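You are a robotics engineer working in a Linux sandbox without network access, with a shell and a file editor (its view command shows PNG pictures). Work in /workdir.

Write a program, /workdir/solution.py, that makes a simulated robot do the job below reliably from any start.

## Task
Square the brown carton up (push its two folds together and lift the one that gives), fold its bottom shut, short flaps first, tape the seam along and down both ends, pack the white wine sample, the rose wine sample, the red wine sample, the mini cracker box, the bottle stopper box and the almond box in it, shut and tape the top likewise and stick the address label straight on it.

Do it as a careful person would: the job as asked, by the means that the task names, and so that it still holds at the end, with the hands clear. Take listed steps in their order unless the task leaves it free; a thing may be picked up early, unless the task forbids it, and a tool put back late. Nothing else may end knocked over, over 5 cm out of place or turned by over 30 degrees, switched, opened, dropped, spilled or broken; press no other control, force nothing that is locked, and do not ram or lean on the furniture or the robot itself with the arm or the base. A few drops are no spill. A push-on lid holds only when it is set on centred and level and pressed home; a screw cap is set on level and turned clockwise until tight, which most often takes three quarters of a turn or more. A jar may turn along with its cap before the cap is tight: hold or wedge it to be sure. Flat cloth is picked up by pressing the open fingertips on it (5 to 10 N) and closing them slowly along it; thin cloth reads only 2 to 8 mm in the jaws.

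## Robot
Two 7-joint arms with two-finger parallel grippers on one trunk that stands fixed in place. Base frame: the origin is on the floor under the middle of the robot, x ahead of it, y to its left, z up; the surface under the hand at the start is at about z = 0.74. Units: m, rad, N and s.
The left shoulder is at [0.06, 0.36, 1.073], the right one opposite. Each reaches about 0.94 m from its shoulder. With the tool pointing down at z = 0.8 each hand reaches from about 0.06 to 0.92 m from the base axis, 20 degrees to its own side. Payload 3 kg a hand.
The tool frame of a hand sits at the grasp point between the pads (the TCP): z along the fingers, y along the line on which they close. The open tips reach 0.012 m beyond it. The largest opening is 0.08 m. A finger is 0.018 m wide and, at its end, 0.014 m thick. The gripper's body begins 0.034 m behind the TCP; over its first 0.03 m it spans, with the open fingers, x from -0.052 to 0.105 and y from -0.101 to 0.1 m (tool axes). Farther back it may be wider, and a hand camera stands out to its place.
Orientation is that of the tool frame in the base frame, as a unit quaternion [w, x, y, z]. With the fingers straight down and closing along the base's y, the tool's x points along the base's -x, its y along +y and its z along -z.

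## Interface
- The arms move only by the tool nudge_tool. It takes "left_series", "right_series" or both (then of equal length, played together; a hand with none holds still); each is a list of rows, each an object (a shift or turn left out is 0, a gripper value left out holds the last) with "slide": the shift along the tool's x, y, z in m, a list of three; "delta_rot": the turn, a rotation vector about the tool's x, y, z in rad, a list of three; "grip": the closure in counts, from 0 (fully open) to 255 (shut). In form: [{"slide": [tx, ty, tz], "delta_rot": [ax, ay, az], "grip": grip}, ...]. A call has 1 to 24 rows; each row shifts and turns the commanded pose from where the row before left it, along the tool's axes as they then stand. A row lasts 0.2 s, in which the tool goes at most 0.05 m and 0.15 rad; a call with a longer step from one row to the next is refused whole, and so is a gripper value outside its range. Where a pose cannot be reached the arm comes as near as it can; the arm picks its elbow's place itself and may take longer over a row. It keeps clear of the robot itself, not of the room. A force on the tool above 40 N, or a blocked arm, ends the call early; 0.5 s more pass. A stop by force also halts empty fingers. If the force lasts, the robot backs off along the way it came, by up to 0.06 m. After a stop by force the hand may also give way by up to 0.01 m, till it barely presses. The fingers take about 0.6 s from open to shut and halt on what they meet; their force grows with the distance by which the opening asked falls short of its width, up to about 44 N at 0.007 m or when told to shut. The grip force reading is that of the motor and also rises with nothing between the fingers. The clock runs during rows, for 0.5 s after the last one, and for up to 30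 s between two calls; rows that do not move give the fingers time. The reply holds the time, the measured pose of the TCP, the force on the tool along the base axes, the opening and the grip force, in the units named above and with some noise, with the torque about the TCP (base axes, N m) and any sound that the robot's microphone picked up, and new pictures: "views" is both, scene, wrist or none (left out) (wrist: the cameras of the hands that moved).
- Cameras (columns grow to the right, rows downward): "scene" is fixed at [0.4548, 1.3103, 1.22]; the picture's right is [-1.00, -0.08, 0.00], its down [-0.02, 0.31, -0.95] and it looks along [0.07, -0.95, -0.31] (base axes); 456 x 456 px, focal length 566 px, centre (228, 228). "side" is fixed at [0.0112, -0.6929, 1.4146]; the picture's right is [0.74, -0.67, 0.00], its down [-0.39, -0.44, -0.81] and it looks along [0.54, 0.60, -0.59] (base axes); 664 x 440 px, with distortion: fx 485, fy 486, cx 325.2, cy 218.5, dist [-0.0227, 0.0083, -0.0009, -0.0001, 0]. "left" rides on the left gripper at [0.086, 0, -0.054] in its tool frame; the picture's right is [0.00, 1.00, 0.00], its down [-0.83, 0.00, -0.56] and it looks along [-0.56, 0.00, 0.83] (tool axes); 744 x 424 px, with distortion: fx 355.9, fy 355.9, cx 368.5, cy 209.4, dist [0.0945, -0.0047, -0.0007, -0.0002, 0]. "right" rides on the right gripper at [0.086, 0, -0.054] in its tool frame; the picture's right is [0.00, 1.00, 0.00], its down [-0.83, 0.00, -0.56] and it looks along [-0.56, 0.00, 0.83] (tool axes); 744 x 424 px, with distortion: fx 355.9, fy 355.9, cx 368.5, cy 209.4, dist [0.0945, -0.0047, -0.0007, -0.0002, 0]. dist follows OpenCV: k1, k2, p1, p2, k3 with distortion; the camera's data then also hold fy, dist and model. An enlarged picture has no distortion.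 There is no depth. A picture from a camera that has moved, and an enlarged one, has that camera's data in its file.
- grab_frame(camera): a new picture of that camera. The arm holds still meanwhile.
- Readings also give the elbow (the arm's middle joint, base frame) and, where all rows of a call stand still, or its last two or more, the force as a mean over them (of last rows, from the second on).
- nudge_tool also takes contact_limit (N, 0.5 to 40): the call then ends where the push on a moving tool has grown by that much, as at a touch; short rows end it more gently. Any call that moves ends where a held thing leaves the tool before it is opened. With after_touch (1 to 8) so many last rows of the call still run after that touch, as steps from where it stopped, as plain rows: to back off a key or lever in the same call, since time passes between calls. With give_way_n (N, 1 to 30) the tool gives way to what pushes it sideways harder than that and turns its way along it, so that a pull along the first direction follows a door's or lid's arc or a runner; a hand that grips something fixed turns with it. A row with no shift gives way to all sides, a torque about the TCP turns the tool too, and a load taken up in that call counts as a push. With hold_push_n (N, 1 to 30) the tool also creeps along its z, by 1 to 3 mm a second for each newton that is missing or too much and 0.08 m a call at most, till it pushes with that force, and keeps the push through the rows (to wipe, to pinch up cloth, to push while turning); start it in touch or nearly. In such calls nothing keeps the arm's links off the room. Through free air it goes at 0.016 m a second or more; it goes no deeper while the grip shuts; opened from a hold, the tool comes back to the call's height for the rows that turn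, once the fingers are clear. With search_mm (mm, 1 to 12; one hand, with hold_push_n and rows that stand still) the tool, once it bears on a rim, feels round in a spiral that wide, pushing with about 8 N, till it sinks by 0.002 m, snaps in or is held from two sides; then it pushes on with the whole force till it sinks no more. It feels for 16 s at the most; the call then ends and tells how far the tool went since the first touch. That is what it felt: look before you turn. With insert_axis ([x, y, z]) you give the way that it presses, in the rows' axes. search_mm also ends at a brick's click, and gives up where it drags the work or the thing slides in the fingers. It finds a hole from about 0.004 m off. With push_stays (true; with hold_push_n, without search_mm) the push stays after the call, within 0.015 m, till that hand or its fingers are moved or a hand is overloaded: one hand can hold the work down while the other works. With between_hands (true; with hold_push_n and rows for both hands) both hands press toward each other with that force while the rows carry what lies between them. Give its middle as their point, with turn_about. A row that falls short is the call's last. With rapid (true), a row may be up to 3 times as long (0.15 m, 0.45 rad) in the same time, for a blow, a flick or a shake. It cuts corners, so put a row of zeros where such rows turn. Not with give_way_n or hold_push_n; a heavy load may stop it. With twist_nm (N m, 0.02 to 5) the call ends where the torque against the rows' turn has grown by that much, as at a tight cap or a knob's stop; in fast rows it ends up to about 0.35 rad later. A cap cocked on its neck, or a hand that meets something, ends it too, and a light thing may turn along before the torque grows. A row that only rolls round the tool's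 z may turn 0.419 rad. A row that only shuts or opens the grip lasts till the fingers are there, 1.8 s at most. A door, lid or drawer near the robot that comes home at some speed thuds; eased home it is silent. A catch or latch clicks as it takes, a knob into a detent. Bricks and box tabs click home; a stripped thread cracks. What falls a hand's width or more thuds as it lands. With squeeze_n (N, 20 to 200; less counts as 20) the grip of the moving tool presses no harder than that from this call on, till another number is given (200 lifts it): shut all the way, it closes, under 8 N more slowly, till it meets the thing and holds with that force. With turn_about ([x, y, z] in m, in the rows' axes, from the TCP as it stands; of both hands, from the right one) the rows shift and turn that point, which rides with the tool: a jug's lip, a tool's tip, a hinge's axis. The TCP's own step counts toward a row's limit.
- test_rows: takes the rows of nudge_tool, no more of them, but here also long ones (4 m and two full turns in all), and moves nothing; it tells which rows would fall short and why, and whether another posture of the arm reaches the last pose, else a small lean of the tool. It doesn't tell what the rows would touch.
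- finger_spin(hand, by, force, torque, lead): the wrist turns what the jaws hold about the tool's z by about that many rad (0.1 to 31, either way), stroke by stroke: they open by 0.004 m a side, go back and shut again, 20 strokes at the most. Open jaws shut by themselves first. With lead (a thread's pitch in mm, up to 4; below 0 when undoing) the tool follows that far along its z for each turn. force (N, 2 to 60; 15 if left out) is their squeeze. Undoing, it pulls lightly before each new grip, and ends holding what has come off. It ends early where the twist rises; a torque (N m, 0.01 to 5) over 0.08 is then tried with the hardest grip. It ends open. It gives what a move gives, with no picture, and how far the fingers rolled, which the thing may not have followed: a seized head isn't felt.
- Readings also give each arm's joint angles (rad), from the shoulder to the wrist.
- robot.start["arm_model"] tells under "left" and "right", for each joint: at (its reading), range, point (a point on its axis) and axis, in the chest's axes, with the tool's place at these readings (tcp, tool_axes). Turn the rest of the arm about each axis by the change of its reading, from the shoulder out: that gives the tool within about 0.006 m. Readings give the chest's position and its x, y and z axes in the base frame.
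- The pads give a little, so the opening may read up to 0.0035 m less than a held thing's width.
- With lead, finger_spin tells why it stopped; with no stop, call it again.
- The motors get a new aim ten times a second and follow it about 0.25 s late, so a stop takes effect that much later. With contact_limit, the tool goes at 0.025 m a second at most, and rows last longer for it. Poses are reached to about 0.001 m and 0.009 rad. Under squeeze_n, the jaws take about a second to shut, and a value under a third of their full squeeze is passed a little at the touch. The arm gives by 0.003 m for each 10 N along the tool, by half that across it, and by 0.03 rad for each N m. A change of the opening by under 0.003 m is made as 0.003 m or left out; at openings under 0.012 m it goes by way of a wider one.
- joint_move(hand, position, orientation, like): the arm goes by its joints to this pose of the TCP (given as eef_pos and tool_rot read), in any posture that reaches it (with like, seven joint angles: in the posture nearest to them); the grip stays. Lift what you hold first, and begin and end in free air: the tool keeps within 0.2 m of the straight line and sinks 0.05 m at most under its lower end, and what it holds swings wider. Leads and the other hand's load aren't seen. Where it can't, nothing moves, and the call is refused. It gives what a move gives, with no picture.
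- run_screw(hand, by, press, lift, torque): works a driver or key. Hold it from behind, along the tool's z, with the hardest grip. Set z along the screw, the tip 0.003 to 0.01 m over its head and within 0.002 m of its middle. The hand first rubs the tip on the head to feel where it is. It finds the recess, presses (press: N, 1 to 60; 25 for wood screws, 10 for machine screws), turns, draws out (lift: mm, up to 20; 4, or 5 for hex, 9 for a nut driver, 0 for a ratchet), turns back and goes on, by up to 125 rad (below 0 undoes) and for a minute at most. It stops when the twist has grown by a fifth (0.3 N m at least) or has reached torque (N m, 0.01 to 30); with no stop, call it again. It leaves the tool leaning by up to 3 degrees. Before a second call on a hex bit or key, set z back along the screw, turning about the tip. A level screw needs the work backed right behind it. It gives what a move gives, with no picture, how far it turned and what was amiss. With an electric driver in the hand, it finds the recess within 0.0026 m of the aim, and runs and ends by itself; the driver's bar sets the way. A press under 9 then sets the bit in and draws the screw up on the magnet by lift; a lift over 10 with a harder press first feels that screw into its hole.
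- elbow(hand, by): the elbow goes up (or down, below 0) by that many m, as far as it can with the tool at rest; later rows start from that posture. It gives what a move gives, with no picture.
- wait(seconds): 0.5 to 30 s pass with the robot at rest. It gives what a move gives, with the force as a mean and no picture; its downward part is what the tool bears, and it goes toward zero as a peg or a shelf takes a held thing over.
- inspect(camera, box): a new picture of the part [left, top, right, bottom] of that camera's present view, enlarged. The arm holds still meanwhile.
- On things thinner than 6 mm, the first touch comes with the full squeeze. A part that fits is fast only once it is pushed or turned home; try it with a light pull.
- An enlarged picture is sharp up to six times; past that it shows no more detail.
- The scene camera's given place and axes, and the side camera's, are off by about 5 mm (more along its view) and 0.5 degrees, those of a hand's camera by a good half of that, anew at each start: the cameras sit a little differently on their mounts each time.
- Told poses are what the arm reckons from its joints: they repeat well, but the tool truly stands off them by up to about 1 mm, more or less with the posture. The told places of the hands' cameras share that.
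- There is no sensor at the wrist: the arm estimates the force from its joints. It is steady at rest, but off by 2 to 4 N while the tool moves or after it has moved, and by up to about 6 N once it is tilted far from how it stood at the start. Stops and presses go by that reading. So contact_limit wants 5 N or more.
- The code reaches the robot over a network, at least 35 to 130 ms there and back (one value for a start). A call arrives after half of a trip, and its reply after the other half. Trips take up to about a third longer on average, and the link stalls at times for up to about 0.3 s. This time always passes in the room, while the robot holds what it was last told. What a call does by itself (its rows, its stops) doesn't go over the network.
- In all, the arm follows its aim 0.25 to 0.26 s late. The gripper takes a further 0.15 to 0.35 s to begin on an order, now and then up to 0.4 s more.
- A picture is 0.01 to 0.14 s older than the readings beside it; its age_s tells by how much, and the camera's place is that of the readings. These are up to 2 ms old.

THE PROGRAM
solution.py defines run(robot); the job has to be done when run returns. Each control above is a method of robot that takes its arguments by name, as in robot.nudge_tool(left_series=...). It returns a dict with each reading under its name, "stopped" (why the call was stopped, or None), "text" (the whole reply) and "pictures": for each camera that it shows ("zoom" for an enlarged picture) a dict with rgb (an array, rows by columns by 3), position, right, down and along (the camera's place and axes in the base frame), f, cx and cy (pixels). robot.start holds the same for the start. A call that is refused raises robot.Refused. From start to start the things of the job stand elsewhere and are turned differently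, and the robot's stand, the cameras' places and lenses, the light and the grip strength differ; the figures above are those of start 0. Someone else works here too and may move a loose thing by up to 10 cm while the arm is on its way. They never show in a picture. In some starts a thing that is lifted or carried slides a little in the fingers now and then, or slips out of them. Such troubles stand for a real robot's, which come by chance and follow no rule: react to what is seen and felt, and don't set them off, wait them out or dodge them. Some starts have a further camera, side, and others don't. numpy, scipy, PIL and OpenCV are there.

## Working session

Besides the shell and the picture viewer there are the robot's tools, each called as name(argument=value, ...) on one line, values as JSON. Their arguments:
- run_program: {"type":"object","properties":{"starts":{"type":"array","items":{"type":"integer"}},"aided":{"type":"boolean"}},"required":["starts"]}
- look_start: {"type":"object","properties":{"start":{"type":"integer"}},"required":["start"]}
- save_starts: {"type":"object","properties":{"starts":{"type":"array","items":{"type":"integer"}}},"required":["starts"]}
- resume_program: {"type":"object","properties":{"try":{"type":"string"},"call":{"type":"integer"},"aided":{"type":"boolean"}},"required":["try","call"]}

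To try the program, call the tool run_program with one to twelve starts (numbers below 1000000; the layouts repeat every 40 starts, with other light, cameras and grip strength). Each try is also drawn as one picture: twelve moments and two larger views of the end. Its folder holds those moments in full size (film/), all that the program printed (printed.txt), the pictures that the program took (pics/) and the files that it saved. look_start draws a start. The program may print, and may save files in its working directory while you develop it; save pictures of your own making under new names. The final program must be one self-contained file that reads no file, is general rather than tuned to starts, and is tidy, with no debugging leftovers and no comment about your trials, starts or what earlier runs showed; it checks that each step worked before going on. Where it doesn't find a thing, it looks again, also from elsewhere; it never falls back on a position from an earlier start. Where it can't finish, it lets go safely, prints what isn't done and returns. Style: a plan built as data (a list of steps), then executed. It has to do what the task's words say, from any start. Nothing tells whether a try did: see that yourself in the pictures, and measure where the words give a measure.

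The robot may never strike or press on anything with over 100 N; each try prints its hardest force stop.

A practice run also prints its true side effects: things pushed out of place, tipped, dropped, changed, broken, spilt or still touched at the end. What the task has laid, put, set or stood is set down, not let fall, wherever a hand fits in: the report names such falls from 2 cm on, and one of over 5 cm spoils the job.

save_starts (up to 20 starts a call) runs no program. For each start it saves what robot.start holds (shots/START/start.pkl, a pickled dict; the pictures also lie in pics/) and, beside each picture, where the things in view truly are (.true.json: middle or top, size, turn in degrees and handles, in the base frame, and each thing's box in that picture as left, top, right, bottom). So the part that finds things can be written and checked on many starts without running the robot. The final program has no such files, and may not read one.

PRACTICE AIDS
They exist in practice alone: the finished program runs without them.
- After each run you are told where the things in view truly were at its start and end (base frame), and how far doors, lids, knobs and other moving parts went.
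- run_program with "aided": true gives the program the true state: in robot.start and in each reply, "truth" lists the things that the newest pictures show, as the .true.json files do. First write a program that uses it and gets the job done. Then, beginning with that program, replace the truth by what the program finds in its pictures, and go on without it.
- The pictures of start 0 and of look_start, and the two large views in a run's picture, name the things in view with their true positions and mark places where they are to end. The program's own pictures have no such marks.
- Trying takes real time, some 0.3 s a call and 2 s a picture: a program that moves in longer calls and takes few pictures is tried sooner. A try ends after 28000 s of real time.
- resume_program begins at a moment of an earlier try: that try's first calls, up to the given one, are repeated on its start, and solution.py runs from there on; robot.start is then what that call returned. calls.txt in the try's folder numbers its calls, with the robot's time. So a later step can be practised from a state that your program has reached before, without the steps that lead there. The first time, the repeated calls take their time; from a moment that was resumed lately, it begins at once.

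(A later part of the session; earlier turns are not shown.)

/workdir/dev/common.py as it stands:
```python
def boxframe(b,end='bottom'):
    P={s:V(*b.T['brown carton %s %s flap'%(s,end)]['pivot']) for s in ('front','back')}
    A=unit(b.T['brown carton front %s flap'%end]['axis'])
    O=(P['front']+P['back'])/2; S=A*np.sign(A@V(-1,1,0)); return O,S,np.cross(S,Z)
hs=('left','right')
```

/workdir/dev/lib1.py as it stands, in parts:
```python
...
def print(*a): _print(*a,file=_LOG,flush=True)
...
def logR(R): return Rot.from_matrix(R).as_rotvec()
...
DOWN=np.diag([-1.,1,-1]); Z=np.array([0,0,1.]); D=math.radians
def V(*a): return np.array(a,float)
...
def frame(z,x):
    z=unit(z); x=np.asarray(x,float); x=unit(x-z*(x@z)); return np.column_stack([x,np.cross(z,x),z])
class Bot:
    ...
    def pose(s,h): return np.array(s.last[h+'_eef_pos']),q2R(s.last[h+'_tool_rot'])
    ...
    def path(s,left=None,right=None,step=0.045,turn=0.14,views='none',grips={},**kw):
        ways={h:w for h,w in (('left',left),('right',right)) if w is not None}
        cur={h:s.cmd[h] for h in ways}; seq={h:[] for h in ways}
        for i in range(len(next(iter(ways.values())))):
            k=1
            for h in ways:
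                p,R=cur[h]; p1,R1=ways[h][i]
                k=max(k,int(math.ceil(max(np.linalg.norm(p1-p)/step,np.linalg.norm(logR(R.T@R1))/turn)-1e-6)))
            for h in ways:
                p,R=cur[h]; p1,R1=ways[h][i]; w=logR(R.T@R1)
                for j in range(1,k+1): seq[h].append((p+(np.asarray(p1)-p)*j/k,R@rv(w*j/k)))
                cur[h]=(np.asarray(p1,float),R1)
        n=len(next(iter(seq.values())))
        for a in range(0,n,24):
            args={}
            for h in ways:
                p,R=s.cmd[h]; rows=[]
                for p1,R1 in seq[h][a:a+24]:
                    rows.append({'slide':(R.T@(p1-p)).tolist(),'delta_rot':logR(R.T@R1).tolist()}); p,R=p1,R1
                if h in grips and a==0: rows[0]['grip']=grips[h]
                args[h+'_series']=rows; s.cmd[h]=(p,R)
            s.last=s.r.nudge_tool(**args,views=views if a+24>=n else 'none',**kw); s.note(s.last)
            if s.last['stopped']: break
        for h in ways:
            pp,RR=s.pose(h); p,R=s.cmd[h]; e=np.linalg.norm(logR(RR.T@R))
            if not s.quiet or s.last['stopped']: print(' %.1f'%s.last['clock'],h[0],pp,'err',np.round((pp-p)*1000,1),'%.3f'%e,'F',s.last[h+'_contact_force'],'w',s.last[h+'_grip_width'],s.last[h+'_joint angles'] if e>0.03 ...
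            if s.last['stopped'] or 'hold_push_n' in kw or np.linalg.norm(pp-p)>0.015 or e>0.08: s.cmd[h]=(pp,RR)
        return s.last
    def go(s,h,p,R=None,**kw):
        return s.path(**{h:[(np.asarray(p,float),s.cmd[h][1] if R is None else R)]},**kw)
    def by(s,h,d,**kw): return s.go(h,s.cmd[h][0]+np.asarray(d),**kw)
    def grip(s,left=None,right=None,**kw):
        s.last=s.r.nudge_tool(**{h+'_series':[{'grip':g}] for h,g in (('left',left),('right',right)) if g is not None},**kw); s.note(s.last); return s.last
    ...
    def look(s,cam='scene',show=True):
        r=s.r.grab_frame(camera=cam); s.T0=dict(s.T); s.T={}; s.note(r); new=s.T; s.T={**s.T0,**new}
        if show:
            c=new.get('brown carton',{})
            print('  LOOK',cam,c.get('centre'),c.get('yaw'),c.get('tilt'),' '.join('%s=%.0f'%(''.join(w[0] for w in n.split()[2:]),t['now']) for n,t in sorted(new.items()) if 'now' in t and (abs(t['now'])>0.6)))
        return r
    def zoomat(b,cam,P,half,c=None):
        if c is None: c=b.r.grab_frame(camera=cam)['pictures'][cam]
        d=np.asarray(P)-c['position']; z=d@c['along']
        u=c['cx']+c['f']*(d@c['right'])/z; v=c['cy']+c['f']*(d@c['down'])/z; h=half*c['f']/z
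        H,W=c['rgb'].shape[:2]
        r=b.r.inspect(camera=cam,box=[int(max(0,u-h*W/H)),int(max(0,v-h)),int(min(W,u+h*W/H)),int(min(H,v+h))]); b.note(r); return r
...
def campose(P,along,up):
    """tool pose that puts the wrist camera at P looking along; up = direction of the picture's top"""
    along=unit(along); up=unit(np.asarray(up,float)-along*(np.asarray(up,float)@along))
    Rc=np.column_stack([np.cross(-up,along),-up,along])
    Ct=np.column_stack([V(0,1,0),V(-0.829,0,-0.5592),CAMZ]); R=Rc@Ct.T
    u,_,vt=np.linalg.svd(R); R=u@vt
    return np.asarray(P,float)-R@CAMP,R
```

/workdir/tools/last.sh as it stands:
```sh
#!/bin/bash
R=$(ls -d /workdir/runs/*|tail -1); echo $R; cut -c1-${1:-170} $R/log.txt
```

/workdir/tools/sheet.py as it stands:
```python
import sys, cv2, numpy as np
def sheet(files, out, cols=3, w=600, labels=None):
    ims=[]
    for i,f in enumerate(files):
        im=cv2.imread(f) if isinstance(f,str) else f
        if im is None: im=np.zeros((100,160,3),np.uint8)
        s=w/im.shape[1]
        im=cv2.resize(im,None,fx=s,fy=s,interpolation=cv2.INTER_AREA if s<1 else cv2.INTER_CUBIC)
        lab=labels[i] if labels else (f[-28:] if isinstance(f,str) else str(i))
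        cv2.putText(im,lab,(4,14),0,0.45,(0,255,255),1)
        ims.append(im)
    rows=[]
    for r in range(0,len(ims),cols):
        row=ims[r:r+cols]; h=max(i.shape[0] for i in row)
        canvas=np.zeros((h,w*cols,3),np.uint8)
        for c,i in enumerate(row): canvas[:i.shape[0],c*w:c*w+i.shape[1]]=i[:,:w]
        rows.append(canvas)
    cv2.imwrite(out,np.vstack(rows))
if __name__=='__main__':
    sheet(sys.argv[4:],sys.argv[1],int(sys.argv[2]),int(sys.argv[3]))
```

```bash
cd /workdir && tools/last.sh 260
```

```text
/workdir/runs/022_start7
  LOOK scene [0.617, 0.034, 0.876] 135.0 90 bbf=-2 fbf=-2 lbf=79 lw=88 rbf=82 rw=88
  LOOK side [0.617, 0.034, 0.876] 135.0 90 bbf=-2 fbf=-2 lbf=79 lw=88 rbf=82 rw=88
[ 0.554  -0.0255  0.927 ] [-0.7121  0.7021 -0.    ]
 108.5 l [0.4919 0.0779 0.9174] err [-0.1  0.1  0.8] 0.003 F [-0.1, -1.8, 2.9] w 0.049  
  LOOK side [0.617, 0.034, 0.876] 135.0 90 bbf=-2 bw=92 fbf=-1 ftf=1 lbf=79 rbf=109 rw=88
 114.9 r [ 0.5208 -0.1166  1.0256] err [ 0.9  0.4 11. ] 0.005 F [0.5, 0.0, 0.8] w 0.08   row 9 (right hand):  changed by as much as was asked; the 
touch 0.0010088900845310889
 116.5 r [ 0.5347 -0.1018  1.0236] err [-0.9 -0.6  5.5] 0.002 F [-1.2, -1.9, 10.8] w 0.08  
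  LOOK side [0.616, 0.037, 0.876] 136.0 90 bbf=13 bw=92 fbf=-1 lbf=79 lw=88 rbf=107 rw=88
 117.8 r [ 0.5454 -0.0912  1.0193] err [-0. -0.  7.] 0.006 F [1.5, -1.8, 13.4] w 0.08  
  LOOK side [0.616, 0.037, 0.876] 136.0 90 bbf=23 bw=92 fbf=-1 lbf=79 lw=88 rbf=107 rw=88
 119.1 r [ 0.5548 -0.0813  1.0172] err [ 0.2  0.6 12.2] 0.011 F [-0.9, -3.7, 20.7] w 0.08  
  LOOK side [0.623, 0.043, 0.876] 136.0 90 bbf=26 bw=92 fbf=-1 lbf=79 lw=88 rbf=107 rw=88
 120.4 r [ 0.5635 -0.0722  1.014 ] err [ 0.9  1.5 18.4] 0.015 F [-1.3, -2.2, 31.2] w 0.08  
  LOOK side [0.629, 0.05, 0.874] 136.0 90 bbf=28 bw=92 fbf=-1 lbf=80 rbf=107 rw=88
 121.9 l [0.4844 0.0852 0.9475] err [-0.4  0.4  0.9] 0.005 F [-1.4, -1.3, -1.3] w 0.049  
 123.3 l [0.4699 0.2114 1.0478] err [ 0.1 -0.6  1.2] 0.003 F [-1.7, -2.2, -1.1] w 0.049  
  LOOK side [0.614, 0.035, 0.876] 136.0 90 bbf=46 bw=92 fbf=-2 lbf=85 lw=88 rbf=106 rw=88
 125.8 r [ 0.5803 -0.0554  0.9416] err [0.  0.4 2.3] 0.005 F [-3.7, -0.2, 38.1] w 0.08  
  LOOK side [0.613, 0.034, 0.876] 136.0 90 bbf=90 bw=92 fbf=-2 lbf=91 lw=88 rbf=90 rw=88
 133.0 r [ 0.5484 -0.0885  1.0007] err [ -1.7  -2.1 -18.2] 0.015 F [0.4, 1.7, -1.0] w 0.08  
  LOOK side [0.606, 0.027, 0.876] 136.0 90 bbf=52 btf=2 bw=92 fbf=-2 lbf=86 lw=88 rbf=89 rw=88
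 134.4 r [ 0.4783 -0.1595  1.0612] err [0.1 0.2 0.5] 0.002 F [2.0, 0.1, -0.6] w 0.08  
 137.4 l [0.5961 0.194  1.0982] err [0.9 0.1 1.2] 0.008 F [-2.5, -0.6, -1.3] w 0.049  
 143.6 l [0.6057 0.0302 1.026 ] err [ 0.5 -0.6 11.4] 0.005 F [-0.8, -0.6, 0.3] w 0.049   row 8 (left hand):  changed by as much as was asked; the c
touch 0.0014088900845310448
 145.2 l [0.5919 0.0162 1.0247] err [2.1 1.4 6.6] 0.007 F [2.1, 1.1, 12.3] w 0.0486  
  LOOK side [0.604, 0.025, 0.876] 136.0 90 bbf=51 bw=92 fbf=10 ftf=-1 lbf=86 lw=88 rbf=89 rw=88
 146.5 l [0.5813 0.0053 1.0202] err [1.3 0.7 7.9] 0.007 F [-0.8, -1.2, 16.1] w 0.0486  
  LOOK side [0.604, 0.026, 0.876] 136.0 90 bbf=51 bw=91 fbf=21 lbf=86 lw=89 rbf=88 rw=89
 147.8 l [ 0.5714 -0.0049  1.0096] err [ 0.4 -0.1  4.6] 0.005 F [-0.3, -3.2, 9.5] w 0.0486  
  LOOK side [0.608, 0.03, 0.876] 136.0 90 bbf=51 bw=91 fbf=37 ftf=4 lbf=87 lw=89 rbf=88 rw=89
 149.2 l [ 0.5635 -0.0133  0.9984] err [ 0.4 -0.2  2.8] 0.003 F [0.4, -1.0, 6.7] w 0.0486  
  LOOK side [0.609, 0.031, 0.876] 136.0 90 bbf=51 bw=90 fbf=48 ftf=4 lbf=88 lw=89 rbf=88 rw=89
 151.7 l [ 0.5462 -0.0307  0.9425] err [0.5 0.5 3.2] 0.004 F [-1.1, 0.3, 9.1] w 0.0486  
  LOOK side [0.608, 0.03, 0.876] 136.0 90 bbf=51 bw=90 fbf=90 ftf=3 lbf=90 lw=90 rbf=90 rw=90
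 158.8 l [0.575  0.0002 1.0186] err [-0.4  0.4 -0.3] 0.004 F [-1.7, -1.9, -1.1] w 0.049  
  LOOK side [0.607, 0.031, 0.876] 136.0 90 bbf=51 bw=90 fbf=52 ftf=2 lbf=88 lw=90 rbf=88 rw=90
 160.1 l [0.6438 0.0719 1.079 ] err [-0.8 -0.1  0.1] 0.005 F [-0.9, -1.9, -0.8] w 0.049  
[ 0.5465 -0.0315  0.927 ] [-0.722   0.6919 -0.    ]
 164.4 l [ 0.5247 -0.0105  1.0407] err [-0.1  0.2 -0.3] 0.009 F [-1.2, -0.5, -1.1] w 0.0358  
 167.1 l [ 0.5255 -0.0102  0.9724] err [0.7 0.5 1.4] 0.009 F [-0.2, -0.4, 5.3] w 0.0358  
  LOOK side [0.597, 0.022, 0.876] 136.0 90 bbf=68 bw=90 fbf=60 lbf=88 lw=90 rbf=89 rw=90
 169.5 l [ 0.5265 -0.0105  0.949 ] err [1.7 0.2 5. ] 0.013 F [-1.2, 0.6, 11.1] w 0.0349  
  LOOK side [0.594, 0.018, 0.876] 137.0 90 bbf=84 bw=91 fbf=80 lbf=89 lw=89 rbf=90 rw=89
 171.0 l [ 0.5264 -0.0106  0.9406] err [1.6 0.1 4.6] 0.009 F [-0.8, -0.2, 11.2] w 0.0352  
  LOOK side [0.595, 0.019, 0.876] 137.0 90 bbf=90 bw=91 fbf=90 lbf=90 lw=89 rbf=90 rw=89
  LOOK left [0.595, 0.019, 0.876] 137.0 90 bbf=90 bw=91 fbf=90 lbf=90 lw=89 rbf=90 rw=89
```

```bash
cd /workdir
tail -2 runs/022_start7/calls.txt
cat >> dev/common.py <<'EOF'
def ok(r):
    assert not r['stopped'], r['stopped']
def lean(d,t,x): return frame(-Z*math.cos(D(t))-d*math.sin(D(t)),x)
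EOF
cat > dev/e13.py <<'EOF'
def run(robot):
    b=Bot(robot); b.look('scene'); b.look('side')
    O,S,W=boxframe(b); print(O,S)
    pl,RL=b.pose('left'); b.grip(right=0)
    # look at the left hand from the side
    c=pl+0.06*Z+0.04*S
    ok(b.go('right',*campose(c-0.3*W,W,Z))); b.look('right'); b.zoomat('right',c,0.11)
    ok(b.by('right',0.1*Z)); ok(b.go('right',V(0.52,-0.4,1.05),DOWN)); b.look('right')
    t=b.T['red tape gun']; print(t)
    G=V(*t['centre']); a=D(t['yaw']); gx=V(math.cos(a),math.sin(a),0); gy=np.cross(Z,gx)
    p=G-0.05*gx-0.018*gy; R=frame(-Z,-gx); p[2]=0.779
    ok(b.go('right',p+0.25*Z,R)); ok(b.go('right',p+0.06*Z,R)); b.look('right'); ok(b.go('right',p,R,step=0.01)); b.grip(right=255); b.look('right')
    ok(b.by('right',0.1*Z,step=0.01)); b.look('right'); print(b.T['red tape gun'],b.last['right_torque'],b.last['right_gripper_force']); b.look('side')
    print(sorted(b.T))
EOF
cat dev/lib1.py dev/common.py dev/e13.py > solution.py
```

```text
110 171.1 s grab_frame
111 171.2 s grab_frame
```

resume_program(try="022_start7", call=111, aided=true)

```text
start 7: the program crashed; ended at 177 s after 10 calls; force stops 0; side effects: parcel back bottom is still touched; parcel front bottom is still touched; picture: runs/023_start7/film.png
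truly, at the start (base frame, m): brown carton middle [0.593, 0.024, 0.742], turned -100.0 degrees; white wine sample middle [0.623, 0.329, 0.758], turned -35.0 degrees; brown carton inside top [0.549, 0.032, 0.828], turned -100.0 degrees; rose wine sample middle [0.821, -0.024, 0.758], turned 86.0 degrees; red wine sample middle [0.719, 0.226, 0.758], turned 1.0 degrees; mini cracker box middle [0.539, 0.413, 0.757], turned 88.0 degrees; bottle stopper box middle [0.423, 0.128, 0.756], turned 70.0 degrees; almond box middle [0.734, 0.352, 0.755], turned 167.0 degrees; address label middle [0.539, -0.576, 0.815], turned -90.0 degrees; brown carton back wall middle [0.563, -0.143, 0.752], turned to 178.0 degrees (shut 90.0, open 0.0); brown carton right wall middle [0.557, -0.178, 0.745], turned to 2.0 degrees (shut 90.0, open 0.0); brown carton back bottom flap middle [0.471, -0.126, 0.752], turned to 0.0 degrees (shut 90.0, open 0.0); brown carton right bottom flap middle [0.468, -0.161, 0.745], turned to -0.0 degrees (shut 90.0, open 0.0); brown carton back top flap middle [0.655, -0.16, 0.752], turned to 0.0 degrees (shut 90.0, open 0.0); brown carton right top flap middle [0.645, -0.193, 0.745], turned to -0.0 degrees (shut 90.0, open 0.0); brown carton left bottom flap middle [0.511, 0.075, 0.749], turned to 0.0 degrees (shut 90.0, open 0.0)
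truly, at the end (base frame, m): brown carton middle [0.595, 0.019, 0.876], turned 137.0 degrees; white wine sample middle [0.623, 0.332, 0.758], turned -34.0 degrees; brown carton inside top [0.535, -0.044, 0.921], turned 137.0 degrees; rose wine sample middle [0.821, -0.024, 0.758], turned 86.0 degrees; red wine sample middle [0.719, 0.226, 0.758], turned 1.0 degrees; mini cracker box middle [0.539, 0.413, 0.757], turned 88.0 degrees; bottle stopper box middle [0.423, 0.128, 0.756], turned 70.0 degrees; almond box middle [0.734, 0.352, 0.755], turned 167.0 degrees; address label middle [0.539, -0.576, 0.815], turned -90.0 degrees; brown carton front bottom flap middle [0.565, -0.012, 0.927], turned to 90.3 degrees (shut 90.0, open 0.0); brown carton right bottom flap middle [0.477, 0.01, 0.923], turned to 90.0 degrees (shut 90.0, open 0.0); brown carton back bottom flap middle [0.504, -0.075, 0.927], turned to 90.3 degrees (shut 90.0, open 0.0); brown carton left bottom flap middle [0.592, -0.097, 0.923], turned to 90.0 degrees (shut 90.0, open 0.0); brown carton right wall middle [0.446, 0.04, 0.876], turned to 89.4 degrees (shut 90.0, open 0.0); brown carton back wall middle [0.474, -0.106, 0.876], turned to 90.6 degrees (shut 90.0, open 0.0); brown carton left wall middle [0.623, -0.127, 0.876], turned to 89.4 degrees (shut 90.0, open 0.0)
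truly, parts that move: brown carton back wall turns from 90 (shut) to 0 (open) degrees: 178 at the start, 90.4 to 178 on the way, 90.6 at the end; brown carton right wall turns from 90 (shut) to 0 (open) degrees: 2 at the start, 2 to 89.6 on the way, 89.4 at the end; brown carton back bottom flap turns from 90 (shut) to 0 (open) degrees: 0 at the start, -1.5 to 90.4 on the way, 90.3 at the end; brown carton right bottom flap turns from 90 (shut) to 0 (open) degrees: -0 at the start, -0 to 109.4 on the way, 90 at the end; brown carton back top flap turns from 90 (shut) to 0 (open) degrees: 0 at the start, 0 to 1.9 on the way, 0.9 at the end; brown carton right top flap turns from 90 (shut) to 0 (open) degrees: -0 at the start, -0 to -0 on the way, 0 at the end; brown carton left bottom flap turns from 90 (shut) to 0 (open) degrees: 0 at the start, 0 to 90.6 on the way, 90 at the end; brown carton left wall turns from 90 (shut) to 0 (open) degrees: 87.8 at the start, 87.4 to 89.6 on the way, 89.4 at the end
Traceback (most recent call last):
  File "solution.py", line 99, in run
    t=b.T['red tape gun']; print(t)
      ~~~^^^^^^^^^^^^^^^^
KeyError: 'red tape gun'
```

```bash
cd /workdir && tools/last.sh 400; R=$(ls -d runs/*|tail -1); ls $R/pics/*.png;  tail -1 $R/calls.txt; python3 tools/sheet.py view/a.png 2 744 $(ls $R/pics/*zoom.png) $(ls $R/pics/*right.png | sed -n '1p;4p;6p')
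```

```text
/workdir/runs/023_start7
  LOOK scene [0.595, 0.019, 0.876] 137.0 90 bbf=90 bw=91 fbf=90 lbf=90 lw=89 rbf=90 rw=89
  LOOK side [0.595, 0.019, 0.876] 137.0 90 bbf=90 bw=91 fbf=90 lbf=90 lw=89 rbf=90 rw=89
[ 0.5345 -0.0435  0.927 ] [-0.7267  0.6869 -0.    ]
 172.9 r [ 0.478  -0.159   1.0615] err [123.1 -25.5 101.9] 3.133 F [-0.8, -0.2, -0.6] w 0.08 [0.264, -0.347, 0.159, 2.529, 0.218, 0.74, -0.524] 
  LOOK right [0.595, 0.019, 0.876] 137.0 90 bbf=90 bw=91 fbf=90 lbf=90 lw=89 rbf=90 rw=89
 174.0 r [ 0.478  -0.1591  1.0615] err [   0.    -0.1 -100. ] 0.000 F [-0.8, -0.3, -0.6] w 0.08  
 176.6 r [ 0.519  -0.3992  1.0484] err [-1.   0.8 -1.6] 0.009 F [-0.6, 1.8, 0.8] w 0.08  
  LOOK right [0.595, 0.019, 0.876] 137.0 90 bbf=90 bw=91 fbf=90 lbf=90 lw=89 rbf=90 rw=89
runs/023_start7/pics/139_left.png
runs/023_start7/pics/140_scene.png
runs/023_start7/pics/141_side.png
runs/023_start7/pics/144_right.png
runs/023_start7/pics/145_right.png
runs/023_start7/pics/146_zoom.png
runs/023_start7/pics/149_right.png
121 176.7 s grab_frame
```

View /workdir/view/a.png

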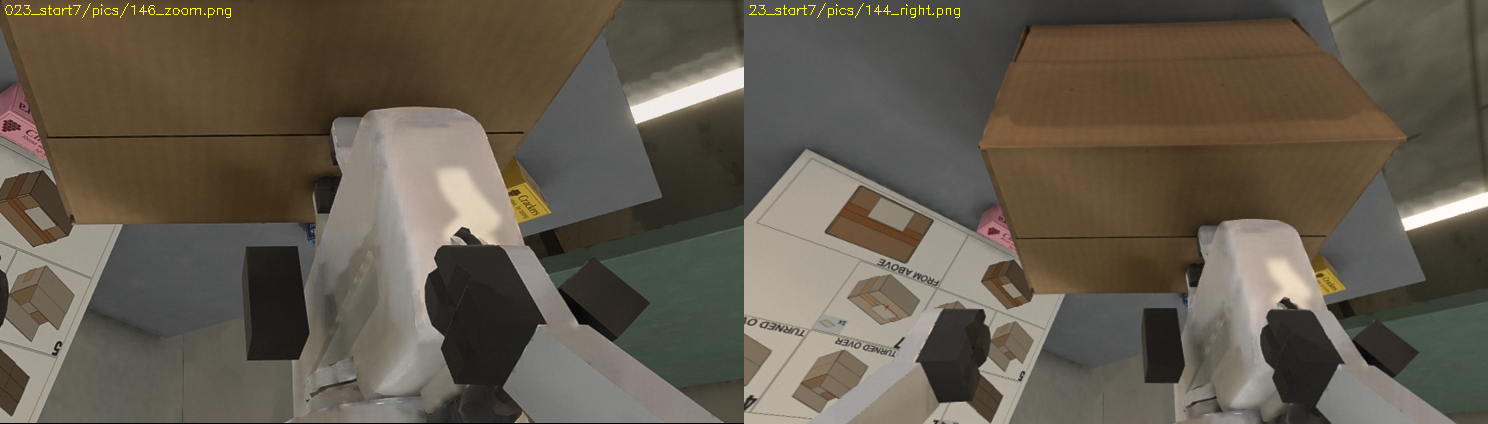

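```bash
cd /workdir && python3 - <<'EOF'
s=open('dev/lib1.py').read()
s=s.replace("""            if s.last['stopped'] or 'hold_push_n' in kw or""","""            if not s.last['stopped'] and (np.linalg.norm(pp-p)>0.025 or e>0.12): print('   TEXT',s.last['text'][:330].replace('\\n',' | '))
            if s.last['stopped'] or 'hold_push_n' in kw or""")
open('dev/lib1.py','w').write(s)
s=open('dev/e13.py').read()
s=s.replace("ok(b.go('right',*campose(c-0.3*W,W,Z))); b.look('right'); b.zoomat('right',c,0.11)","ok(b.by('right',0.1*Z)); ok(b.by('right',-0.1*W)); ok(b.go('right',*campose(c-0.33*W,W,-Z))); b.look('right'); b.zoomat('right',c,0.11)")
s=s.replace("t=b.T['red tape gun']; print(t)","t=dict(centre=(0.57,-0.406,0.769),yaw=-3); print(b.T.get('red tape gun'))").replace("print(b.T['red tape gun'],","print(b.T.get('red tape gun'),")
open('dev/e13.py','w').write(s)
EOF
cat dev/lib1.py dev/common.py dev/e13.py > solution.py
```

```text
(no output)
```

resume_program(try="022_start7", call=111, aided=true)

```text
start 7: the program ran to its end; ended at 189 s after 21 calls; force stops 0; side effects: parcel back bottom is still touched; parcel front bottom is still touched; parcel gun is still touched; picture: runs/024_start7/film.png
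truly, at the start (base frame, m): brown carton middle [0.593, 0.024, 0.742], turned -100.0 degrees; white wine sample middle [0.623, 0.329, 0.758], turned -35.0 degrees; brown carton inside top [0.549, 0.032, 0.828], turned -100.0 degrees; rose wine sample middle [0.821, -0.024, 0.758], turned 86.0 degrees; red wine sample middle [0.719, 0.226, 0.758], turned 1.0 degrees; mini cracker box middle [0.539, 0.413, 0.757], turned 88.0 degrees; bottle stopper box middle [0.423, 0.128, 0.756], turned 70.0 degrees; almond box middle [0.734, 0.352, 0.755], turned 167.0 degrees; address label middle [0.539, -0.576, 0.815], turned -90.0 degrees; brown carton back wall middle [0.563, -0.143, 0.752], turned to 178.0 degrees (shut 90.0, open 0.0); brown carton right wall middle [0.557, -0.178, 0.745], turned to 2.0 degrees (shut 90.0, open 0.0); brown carton back bottom flap middle [0.471, -0.126, 0.752], turned to 0.0 degrees (shut 90.0, open 0.0); brown carton right bottom flap middle [0.468, -0.161, 0.745], turned to -0.0 degrees (shut 90.0, open 0.0); brown carton back top flap middle [0.655, -0.16, 0.752], turned to 0.0 degrees (shut 90.0, open 0.0); brown carton right top flap middle [0.645, -0.193, 0.745], turned to -0.0 degrees (shut 90.0, open 0.0); brown carton left bottom flap middle [0.511, 0.075, 0.749], turned to 0.0 degrees (shut 90.0, open 0.0)
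truly, at the end (base frame, m): brown carton middle [0.595, 0.019, 0.876], turned 137.0 degrees; white wine sample middle [0.623, 0.332, 0.758], turned -34.0 degrees; brown carton inside top [0.535, -0.044, 0.921], turned 137.0 degrees; rose wine sample middle [0.821, -0.024, 0.758], turned 86.0 degrees; red wine sample middle [0.719, 0.226, 0.758], turned 1.0 degrees; mini cracker box middle [0.539, 0.413, 0.757], turned 88.0 degrees; bottle stopper box middle [0.423, 0.128, 0.756], turned 70.0 degrees; almond box middle [0.734, 0.352, 0.755], turned 167.0 degrees; address label middle [0.539, -0.576, 0.815], turned -90.0 degrees; brown carton front bottom flap middle [0.565, -0.012, 0.927], turned to 90.3 degrees (shut 90.0, open 0.0); brown carton right bottom flap middle [0.477, 0.01, 0.923], turned to 90.0 degrees (shut 90.0, open 0.0); brown carton back bottom flap middle [0.504, -0.075, 0.927], turned to 90.3 degrees (shut 90.0, open 0.0); red tape gun middle [0.571, -0.405, 0.869], turned -3.0 degrees; brown carton left bottom flap middle [0.592, -0.097, 0.923], turned to 90.0 degrees (shut 90.0, open 0.0); brown carton right wall middle [0.446, 0.04, 0.876], turned to 89.4 degrees (shut 90.0, open 0.0); brown carton back wall middle [0.474, -0.106, 0.876], turned to 90.6 degrees (shut 90.0, open 0.0)
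truly, parts that move: brown carton back wall turns from 90 (shut) to 0 (open) degrees: 178 at the start, 90.6 to 178 on the way, 90.6 at the end; brown carton right wall turns from 90 (shut) to 0 (open) degrees: 2 at the start, 2 to 89.4 on the way, 89.4 at the end; brown carton back bottom flap turns from 90 (shut) to 0 (open) degrees: 0 at the start, 0 to 90.3 on the way, 90.3 at the end; brown carton right bottom flap turns from 90 (shut) to 0 (open) degrees: -0 at the start, -0 to 90 on the way, 90 at the end; brown carton back top flap turns from 90 (shut) to 0 (open) degrees: 0 at the start, 0 to 0 on the way, 0 at the end; brown carton right top flap turns from 90 (shut) to 0 (open) degrees: -0 at the start, -0 to -0 on the way, -0 at the end; brown carton left bottom flap turns from 90 (shut) to 0 (open) degrees: 0 at the start, 0 to 90 on the way, 90 at the end; brown carton front bottom flap turns from 90 (shut) to 0 (open) degrees: 90.2 at the start, 90.2 to 90.3 on the way, 90.3 at the end
```

```bash
cd /workdir && tools/last.sh 400; R=$(ls -d runs/*|tail -1);  tail -1 $R/calls.txt; python3 tools/sheet.py view/a.png 2 744 $(ls $R/pics/*zoom.png) $(ls $R/pics/*right.png | sed -n '3p;4p;6p')
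```

```text
/workdir/runs/024_start7
  LOOK scene [0.595, 0.019, 0.876] 137.0 90 bbf=90 bw=91 fbf=90 lbf=90 lw=89 rbf=90 rw=89
  LOOK side [0.595, 0.019, 0.876] 137.0 90 bbf=90 bw=91 fbf=90 lbf=90 lw=89 rbf=90 rw=89
[ 0.5345 -0.0435  0.927 ] [-0.7267  0.6869 -0.    ]
 172.9 r [ 0.4782 -0.1594  1.0614] err [   0.    0. -100.] 0.000 F [-0.6, 0.1, -0.1] w 0.08  
   TEXT clock: 172.9 | left_eef_pos: [0.5261, -0.0106, 0.9407] | left_tool_rot: [0.004, 0.375, 0.927, 0.001] | left_contact_force: [-1.3, 0.3, 11.8] | left_torque: [0.08, 0.07, -0.06] | left_grip_width: 0.0352 | left_gripper_force: 0.0 | left_joint angles: [-1.951, -0.342, 2.601, 2.03, 0.232, 0.822, -0.251] | left_elbow: [0.1639, 0.2149, 1.347] | right_e
 174.1 r [ 0.4097 -0.231   1.0613] err [ 0.2  1.1 -0.1] 0.002 F [0.7, 1.2, -1.4] w 0.08  
 175.9 r [ 0.362  -0.1836  1.0484] err [ 27.9 -28.1   6.6] 0.267 F [0.0, 0.8, 2.3] w 0.08 [-0.138, -1.138, 0.745, 3.033, 1.431, 0.85, -1.25] 
   TEXT clock: 175.9 | left_eef_pos: [0.5262, -0.0103, 0.9407] | left_tool_rot: [0.004, 0.375, 0.927, 0.001] | left_contact_force: [1.2, -0.4, 9.9] | left_torque: [0.07, 0.01, 0.08] | left_grip_width: 0.0352 | left_gripper_force: 0.1 | left_joint angles: [-1.951, -0.342, 2.599, 2.03, 0.232, 0.822, -0.251] | left_elbow: [0.164, 0.216, 1.347] | right_eef_p
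  LOOK right [0.595, 0.019, 0.876] 137.0 90 bbf=90 bw=91 fbf=90 lbf=90 lw=89 rbf=90 rw=89
 177.5 r [ 0.3613 -0.1836  1.149 ] err [-0.7  0.   0.6] 0.005 F [-0.6, -0.9, -0.4] w 0.08  
 179.7 r [ 0.5205 -0.3983  1.0501] err [0.5 1.7 0.1] 0.012 F [1.0, 1.5, -0.1] w 0.08  
  LOOK right [0.595, 0.019, 0.876] 137.0 90 bbf=90 bw=91 fbf=90 lbf=90 lw=89 rbf=90 rw=89
None
 180.6 r [ 0.52   -0.4202  1.0284] err [ 0.9  1.2 -0.6] 0.009 F [-0.2, -0.1, -0.8] w 0.08  
 182.3 r [ 0.5194 -0.4197  0.8378] err [ 0.3  1.7 -1.2] 0.009 F [0.1, 0.9, 1.7] w 0.08  
  LOOK right [0.595, 0.019, 0.876] 137.0 90 bbf=90 bw=91 fbf=90 lbf=90 rbf=90 rw=89
 184.2 r [ 0.5192 -0.4189  0.7782] err [ 0.1  2.5 -0.8] 0.008 F [0.5, 0.2, 0.0] w 0.08  
  LOOK right [0.595, 0.019, 0.876] 137.0 90 bbf=90 bw=91 fbf=90 lbf=90 rbf=90 rw=89
 188.6 r [ 0.5189 -0.4195  0.8783] err [-0.2  1.9 -0.7] 0.015 F [-0.5, 0.8, -5.4] w 0.0221  
  LOOK right [0.595, 0.019, 0.876] 137.0 90 bbf=90 bw=91 fbf=90 lbf=90 rbf=90 rw=89
{'name': 'red tape gun', 'centre': [0.57, -0.405, 0.869], 'size': [0.307, 0.125, 0.058], 'yaw': -3.0, 'tilt': 0, 'foot_top_z': [0.84, 0.898], 'handles': [[0.476, -0.418, 0.869]]} [-0.31, 0.18, -0.09] 28.9
  LOOK side [0.595, 0.019, 0.876] 137.0 90 bbf=90 bw=91 fbf=90 lbf=90 rbf=90 rw=89
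['address label', 'almond box', 'bottle stopper box', 'brown carton', 'brown carton back bottom flap', 'brown carton back wall', 'brown carton front bottom flap', 'brown carton inside', 'brown carton left bottom flap', 'brown carton left wall', 'brown carton right bottom flap', 'brown carton right wall', 'mini cracker box', 'red tape gun', 'red wine sample', 'rose wine sample', 'white wine sample'
132 188.8 s grab_frame
```

View /workdir/view/a.png

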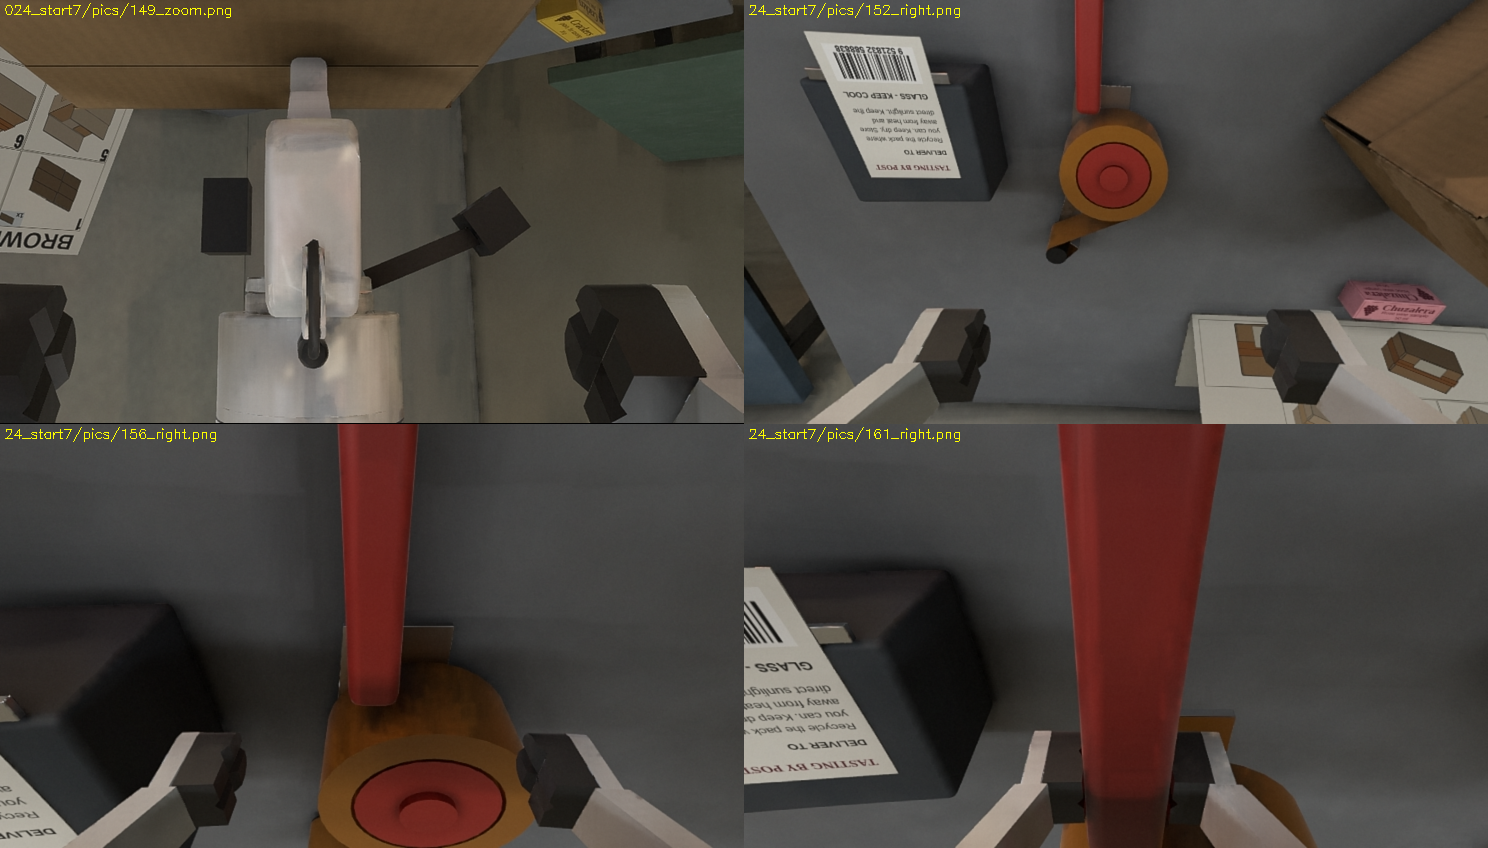

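```bash
cd /workdir
sed -i "s/s.last\['text'\]\[:330\]/s.last['text'][-260:]/" dev/lib1.py
cat > dev/e14.py <<'EOF'
def rows(b,h,way):
    p,R=b.pose(h); out=[]
    for p1,R1 in way:
        out.append({'slide':(R.T@(p1-p)).tolist(),'delta_rot':logR(R.T@R1).tolist()}); p,R=p1,R1
    return out
def run(robot):
    b=Bot(robot); pl,RL=b.pose('left'); S=RL[:,0]; W=np.cross(S,Z)
    p,R=b.pose('right')
    way=[(p+0.2*Z,R),(pl-0.3*S,RL)]+[(pl-d*S,RL) for d in np.arange(0.2,0.05,-0.01)]
    r=robot.test_rows(right_series=rows(b,'right',way)); print(r['text']); print([k for k in r])
EOF
cat dev/lib1.py dev/common.py dev/e14.py > solution.py
```

```text
(no output)
```

resume_program(try="024_start7", call=132)

```text
start 7: the program ran to its end; ended at 189 s after 1 calls; force stops 0; side effects: parcel back bottom is still touched; parcel front bottom is still touched; parcel gun is still touched; picture: runs/025_start7/film.png
truly, at the start (base frame, m): brown carton middle [0.593, 0.024, 0.742], turned -100.0 degrees; white wine sample middle [0.623, 0.329, 0.758], turned -35.0 degrees; brown carton inside top [0.549, 0.032, 0.828], turned -100.0 degrees; rose wine sample middle [0.821, -0.024, 0.758], turned 86.0 degrees; red wine sample middle [0.719, 0.226, 0.758], turned 1.0 degrees; mini cracker box middle [0.539, 0.413, 0.757], turned 88.0 degrees; bottle stopper box middle [0.423, 0.128, 0.756], turned 70.0 degrees; almond box middle [0.734, 0.352, 0.755], turned 167.0 degrees; address label middle [0.539, -0.576, 0.815], turned -90.0 degrees; brown carton back wall middle [0.563, -0.143, 0.752], turned to 178.0 degrees (shut 90.0, open 0.0); brown carton right wall middle [0.557, -0.178, 0.745], turned to 2.0 degrees (shut 90.0, open 0.0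); brown carton back bottom flap middle [0.471, -0.126, 0.752], turned to 0.0 degrees (shut 90.0, open 0.0); brown carton right bottom flap middle [0.468, -0.161, 0.745], turned to -0.0 degrees (shut 90.0, open 0.0); brown carton back top flap middle [0.655, -0.16, 0.752], turned to 0.0 degrees (shut 90.0, open 0.0); brown carton right top flap middle [0.645, -0.193, 0.745], turned to -0.0 degrees (shut 90.0, open 0.0); brown carton left bottom flap middle [0.511, 0.075, 0.749], turned to 0.0 degrees (shut 90.0, open 0.0)
truly, at the end (base frame, m): brown carton middle [0.595, 0.019, 0.876], turned 137.0 degrees; white wine sample middle [0.623, 0.332, 0.758], turned -34.0 degrees; brown carton inside top [0.535, -0.044, 0.921], turned 137.0 degrees; rose wine sample middle [0.821, -0.024, 0.758], turned 86.0 degrees; red wine sample middle [0.719, 0.226, 0.758], turned 1.0 degrees; mini cracker box middle [0.539, 0.413, 0.757], turned 88.0 degrees; bottle stopper box middle [0.423, 0.128, 0.756], turned 70.0 degrees; almond box middle [0.734, 0.352, 0.755], turned 167.0 degrees; address label middle [0.539, -0.576, 0.815], turned -90.0 degrees; brown carton front bottom flap middle [0.565, -0.012, 0.927], turned to 90.3 degrees (shut 90.0, open 0.0); brown carton right bottom flap middle [0.477, 0.01, 0.923], turned to 90.0 degrees (shut 90.0, open 0.0); brown carton back bottom flap middle [0.504, -0.075, 0.927], turned to 90.3 degrees (shut 90.0, open 0.0); red tape gun middle [0.57, -0.405, 0.869], turned -3.0 degrees; brown carton left bottom flap middle [0.592, -0.097, 0.923], turned to 90.0 degrees (shut 90.0, open 0.0); brown carton right wall middle [0.446, 0.04, 0.876], turned to 89.4 degrees (shut 90.0, open 0.0); brown carton back wall middle [0.474, -0.106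, 0.876], turned to 90.6 degrees (shut 90.0, open 0.0)
truly, parts that move: brown carton back wall turns from 90 (shut) to 0 (open) degrees: 178 at the start, 90.6 to 178 on the way, 90.6 at the end; brown carton right wall turns from 90 (shut) to 0 (open) degrees: 2 at the start, 2 to 89.4 on the way, 89.4 at the end; brown carton back bottom flap turns from 90 (shut) to 0 (open) degrees: 0 at the start, 0 to 90.3 on the way, 90.3 at the end; brown carton right bottom flap turns from 90 (shut) to 0 (open) degrees: -0 at the start, -0 to 90 on the way, 90 at the end; brown carton back top flap turns from 90 (shut) to 0 (open) degrees: 0 at the start, 0 to 0 on the way, 0 at the end; brown carton right top flap turns from 90 (shut) to 0 (open) degrees: -0 at the start, -0 to -0 on the way, -0 at the end; brown carton left bottom flap turns from 90 (shut) to 0 (open) degrees: 0 at the start, 0 to 90 on the way, 90 at the end; brown carton front bottom flap turns from 90 (shut) to 0 (open) degrees: 90.2 at the start, 90.2 to 90.3 on the way, 90.3 at the end
```

```bash
cd /workdir && tools/last.sh 1400
```

```text
/workdir/runs/025_start7
right hand would fall short: row 14, 15, 16, 17, 18 (row 14: the arm would meet the other arm; short by 0.009 m and 0.0 rad; no clear posture reaches the last pose from here)
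['stopped', 'text', 'right hand would fall short', 'pictures']
```

```bash
cd /workdir
cat > dev/e15.py <<'EOF'
ROL=V(-0.1913,-0.0333,0.0093)
def run(robot):
    b=Bot(robot); b.look('scene'); b.look('side')
    O,S,W=boxframe(b); print(O,S)
    def gun(s,z,lam):
        R=frame(W,Z*math.cos(D(lam))+S*math.sin(D(lam))); return O+s*S+z*Z-R@ROL,R
    def see(P,half=0.09):
        b.zoomat('side',P,half); b.zoomat('scene',P,half); b.look('side'); print('   ',b.T.get('red tape gun',{}).get('centre'),b.last['right_torque'],[n for n in b.T if 'tape' in n])
    b.by('left',-0.004*Z,step=0.002)
    ok(b.by('right',0.2*Z)); ok(b.go('right',*gun(-0.22,0.0,0))); ok(b.go('right',*gun(-0.16,-0.05,0)))
    see(O-0.15*S)
    b.go('right',*gun(-0.12,-0.05,0),step=0.002,contact_limit=7)
    p,R=b.pose('right'); c=p+R@ROL-O; print('touch',c@S,c@W,c@Z); s0=c@S
    see(O-0.13*S)
    ok(b.go('right',*gun(s0+0.001,-0.02,0),step=0.003)); see(O-0.13*S)
    ok(b.go('right',*gun(s0+0.001,0.0,0),step=0.003))
    ok(b.path(right=[gun(s0+0.014-0.013*math.cos(a),0.012*math.sin(a),0) for a in np.linspace(0,np.pi/2,7)])); see(O-0.13*S)
    ok(b.go('right',*gun(-0.09,0.012,0),step=0.004)); see(O-0.1*S)
EOF
cat dev/lib1.py dev/common.py dev/e15.py > solution.py
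```

```text
(no output)
```

resume_program(try="024_start7", call=132, aided=true)

```text
start 7: the program ran to its end; ended at 215 s after 36 calls; force stops 0; side effects: parcel back bottom is still touched; parcel front bottom is still touched; parcel gun is still touched; picture: runs/026_start7/film.png
truly, at the start (base frame, m): brown carton middle [0.593, 0.024, 0.742], turned -100.0 degrees; white wine sample middle [0.623, 0.329, 0.758], turned -35.0 degrees; brown carton inside top [0.549, 0.032, 0.828], turned -100.0 degrees; rose wine sample middle [0.821, -0.024, 0.758], turned 86.0 degrees; red wine sample middle [0.719, 0.226, 0.758], turned 1.0 degrees; mini cracker box middle [0.539, 0.413, 0.757], turned 88.0 degrees; bottle stopper box middle [0.423, 0.128, 0.756], turned 70.0 degrees; almond box middle [0.734, 0.352, 0.755], turned 167.0 degrees; address label middle [0.539, -0.576, 0.815], turned -90.0 degrees; brown carton back wall middle [0.563, -0.143, 0.752], turned to 178.0 degrees (shut 90.0, open 0.0); brown carton right wall middle [0.557, -0.178, 0.745], turned to 2.0 degrees (shut 90.0, open 0.0); brown carton back bottom flap middle [0.471, -0.126, 0.752], turned to 0.0 degrees (shut 90.0, open 0.0); brown carton right bottom flap middle [0.468, -0.161, 0.745], turned to -0.0 degrees (shut 90.0, open 0.0); brown carton back top flap middle [0.655, -0.16, 0.752], turned to 0.0 degrees (shut 90.0, open 0.0); brown carton right top flap middle [0.645, -0.193, 0.745], turned to -0.0 degrees (shut 90.0, open 0.0); brown carton left bottom flap middle [0.511, 0.075, 0.749], turned to 0.0 degrees (shut 90.0, open 0.0)
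truly, at the end (base frame, m): brown carton middle [0.595, 0.019, 0.876], turned 137.0 degrees; white wine sample middle [0.623, 0.332, 0.758], turned -34.0 degrees; brown carton inside top [0.535, -0.044, 0.921], turned 137.0 degrees; rose wine sample middle [0.821, -0.024, 0.758], turned 86.0 degrees; red wine sample middle [0.719, 0.226, 0.758], turned 1.0 degrees; mini cracker box middle [0.539, 0.413, 0.757], turned 88.0 degrees; bottle stopper box middle [0.423, 0.128, 0.756], turned 70.0 degrees; almond box middle [0.734, 0.352, 0.755], turned 167.0 degrees; address label middle [0.539, -0.576, 0.815], turned -90.0 degrees; brown carton front bottom flap middle [0.565, -0.012, 0.927], turned to 90.3 degrees (shut 90.0, open 0.0); brown carton right bottom flap middle [0.477, 0.01, 0.923], turned to 90.0 degrees (shut 90.0, open 0.0); brown carton back bottom flap middle [0.504, -0.075, 0.927], turned to 90.3 degrees (shut 90.0, open 0.0); red tape gun middle [0.649, -0.125, 1.085], turned 46.0 degrees; brown carton left bottom flap middle [0.592, -0.097, 0.923], turned to 90.0 degrees (shut 90.0, open 0.0); brown carton right wall middle [0.446, 0.04, 0.876], turned to 89.4 degrees (shut 90.0, open 0.0); brown carton back wall middle [0.475, -0.106, 0.876], turned to 90.6 degrees (shut 90.0, open 0.0)
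truly, parts that move: brown carton back wall turns from 90 (shut) to 0 (open) degrees: 178 at the start, 90.6 to 178 on the way, 90.6 at the end; brown carton right wall turns from 90 (shut) to 0 (open) degrees: 2 at the start, 2 to 89.4 on the way, 89.4 at the end; brown carton back bottom flap turns from 90 (shut) to 0 (open) degrees: 0 at the start, 0 to 90.3 on the way, 90.3 at the end; brown carton right bottom flap turns from 90 (shut) to 0 (open) degrees: -0 at the start, -0 to 90 on the way, 90 at the end; brown carton back top flap turns from 90 (shut) to 0 (open) degrees: 0 at the start, 0 to 0 on the way, 0 at the end; brown carton right top flap turns from 90 (shut) to 0 (open) degrees: -0 at the start, -0 to -0 on the way, -0 at the end; brown carton left bottom flap turns from 90 (shut) to 0 (open) degrees: 0 at the start, 0 to 90 on the way, 90 at the end; brown carton front bottom flap turns from 90 (shut) to 0 (open) degrees: 90.3 at the start, 90.3 to 90.3 on the way, 90.3 at the end
```

```bash
cd /workdir && tools/last.sh 300; R=$(ls -d runs/*|tail -1);  tail -1 $R/calls.txt; python3 tools/sheet.py view/a.png 4 420 $(ls $R/pics/*zoom.png)
```

```text
/workdir/runs/026_start7
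  LOOK scene [0.595, 0.019, 0.876] 137.0 90 bbf=90 bw=91 fbf=90 lbf=90 rbf=90 rw=89
  LOOK side [0.595, 0.019, 0.876] 137.0 90 bbf=90 bw=91 fbf=90 lbf=90 rbf=90 rw=89
[ 0.5345 -0.0435  0.927 ] [-0.7267  0.6869 -0.    ]
 190.0 l [ 0.5262 -0.0105  0.9406] err [0.1 0.2 3.9] 0.000 F [-2.8, 3.0, 19.5] w 0.0355  
 192.6 r [ 0.5188 -0.4201  1.0781] err [-0.5  0.4 -0.6] 0.000 F [0.8, 0.4, -4.2] w 0.0221  
 197.3 r [ 0.7125 -0.2242  1.1176] err [ 0.3  0.1 -0.7] 0.003 F [0.2, 0.3, -2.2] w 0.0221  
 198.4 r [ 0.6691 -0.1824  1.0677] err [ 0.5  0.6 -0.6] 0.003 F [-0.2, -1.0, 0.1] w 0.0221  
  LOOK side [0.595, 0.019, 0.876] 137.0 90 bbf=90 bw=91 fbf=90 lbf=90 rbf=90 rw=89
    [0.702, -0.173, 1.024] [-0.4, 0.29, -0.48] ['red tape gun']
 203.5 r [ 0.6418 -0.1577  1.0682] err [ 2.3 -2.1 -0.1] 0.029 F [4.7, -4.2, -0.7] w 0.0227  
touch -0.12798309018355036 0.0011396170259554584 -0.050824545740069116
  LOOK side [0.595, 0.019, 0.876] 137.0 90 bbf=90 bw=91 fbf=90 lbf=90 rbf=90 rw=89
    [0.676, -0.15, 1.025] [-0.93, -0.37, -0.85] ['red tape gun']
 206.7 r [ 0.6449 -0.1604  1.0976] err [ 0.3 -0.  -0.7] 0.007 F [0.2, -2.0, -2.2] w 0.0227  
  LOOK side [0.595, 0.019, 0.876] 137.0 90 bbf=90 bw=91 fbf=90 lbf=90 rbf=90 rw=89
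    [0.679, -0.153, 1.054] [-0.25, 0.14, -0.85] ['red tape gun']
 209.9 r [ 0.6442 -0.1595  1.1182] err [-0.4  0.9 -0.1] 0.007 F [0.8, -2.1, 0.0] w 0.0221  
 211.9 r [ 0.6345 -0.1504  1.1298] err [-0.6  1.  -0.5] 0.003 F [0.0, -1.0, -1.8] w 0.0221  
  LOOK side [0.595, 0.019, 0.876] 137.0 90 bbf=90 bw=91 fbf=90 lbf=90 rbf=90 rw=89
    [0.667, -0.141, 1.084] [-0.22, 0.23, -0.59] ['red tape gun']
 214.3 r [ 0.6172 -0.1341  1.1298] err [-0.5  0.9 -0.5] 0.001 F [-0.9, -1.9, -0.4] w 0.0221  
  LOOK side [0.595, 0.019, 0.876] 137.0 90 bbf=90 bw=91 fbf=90 lbf=90 rbf=90 rw=89
    [0.649, -0.125, 1.085] [-0.35, 0.09, -0.37] ['red tape gun']
168 214.7 s grab_frame
```

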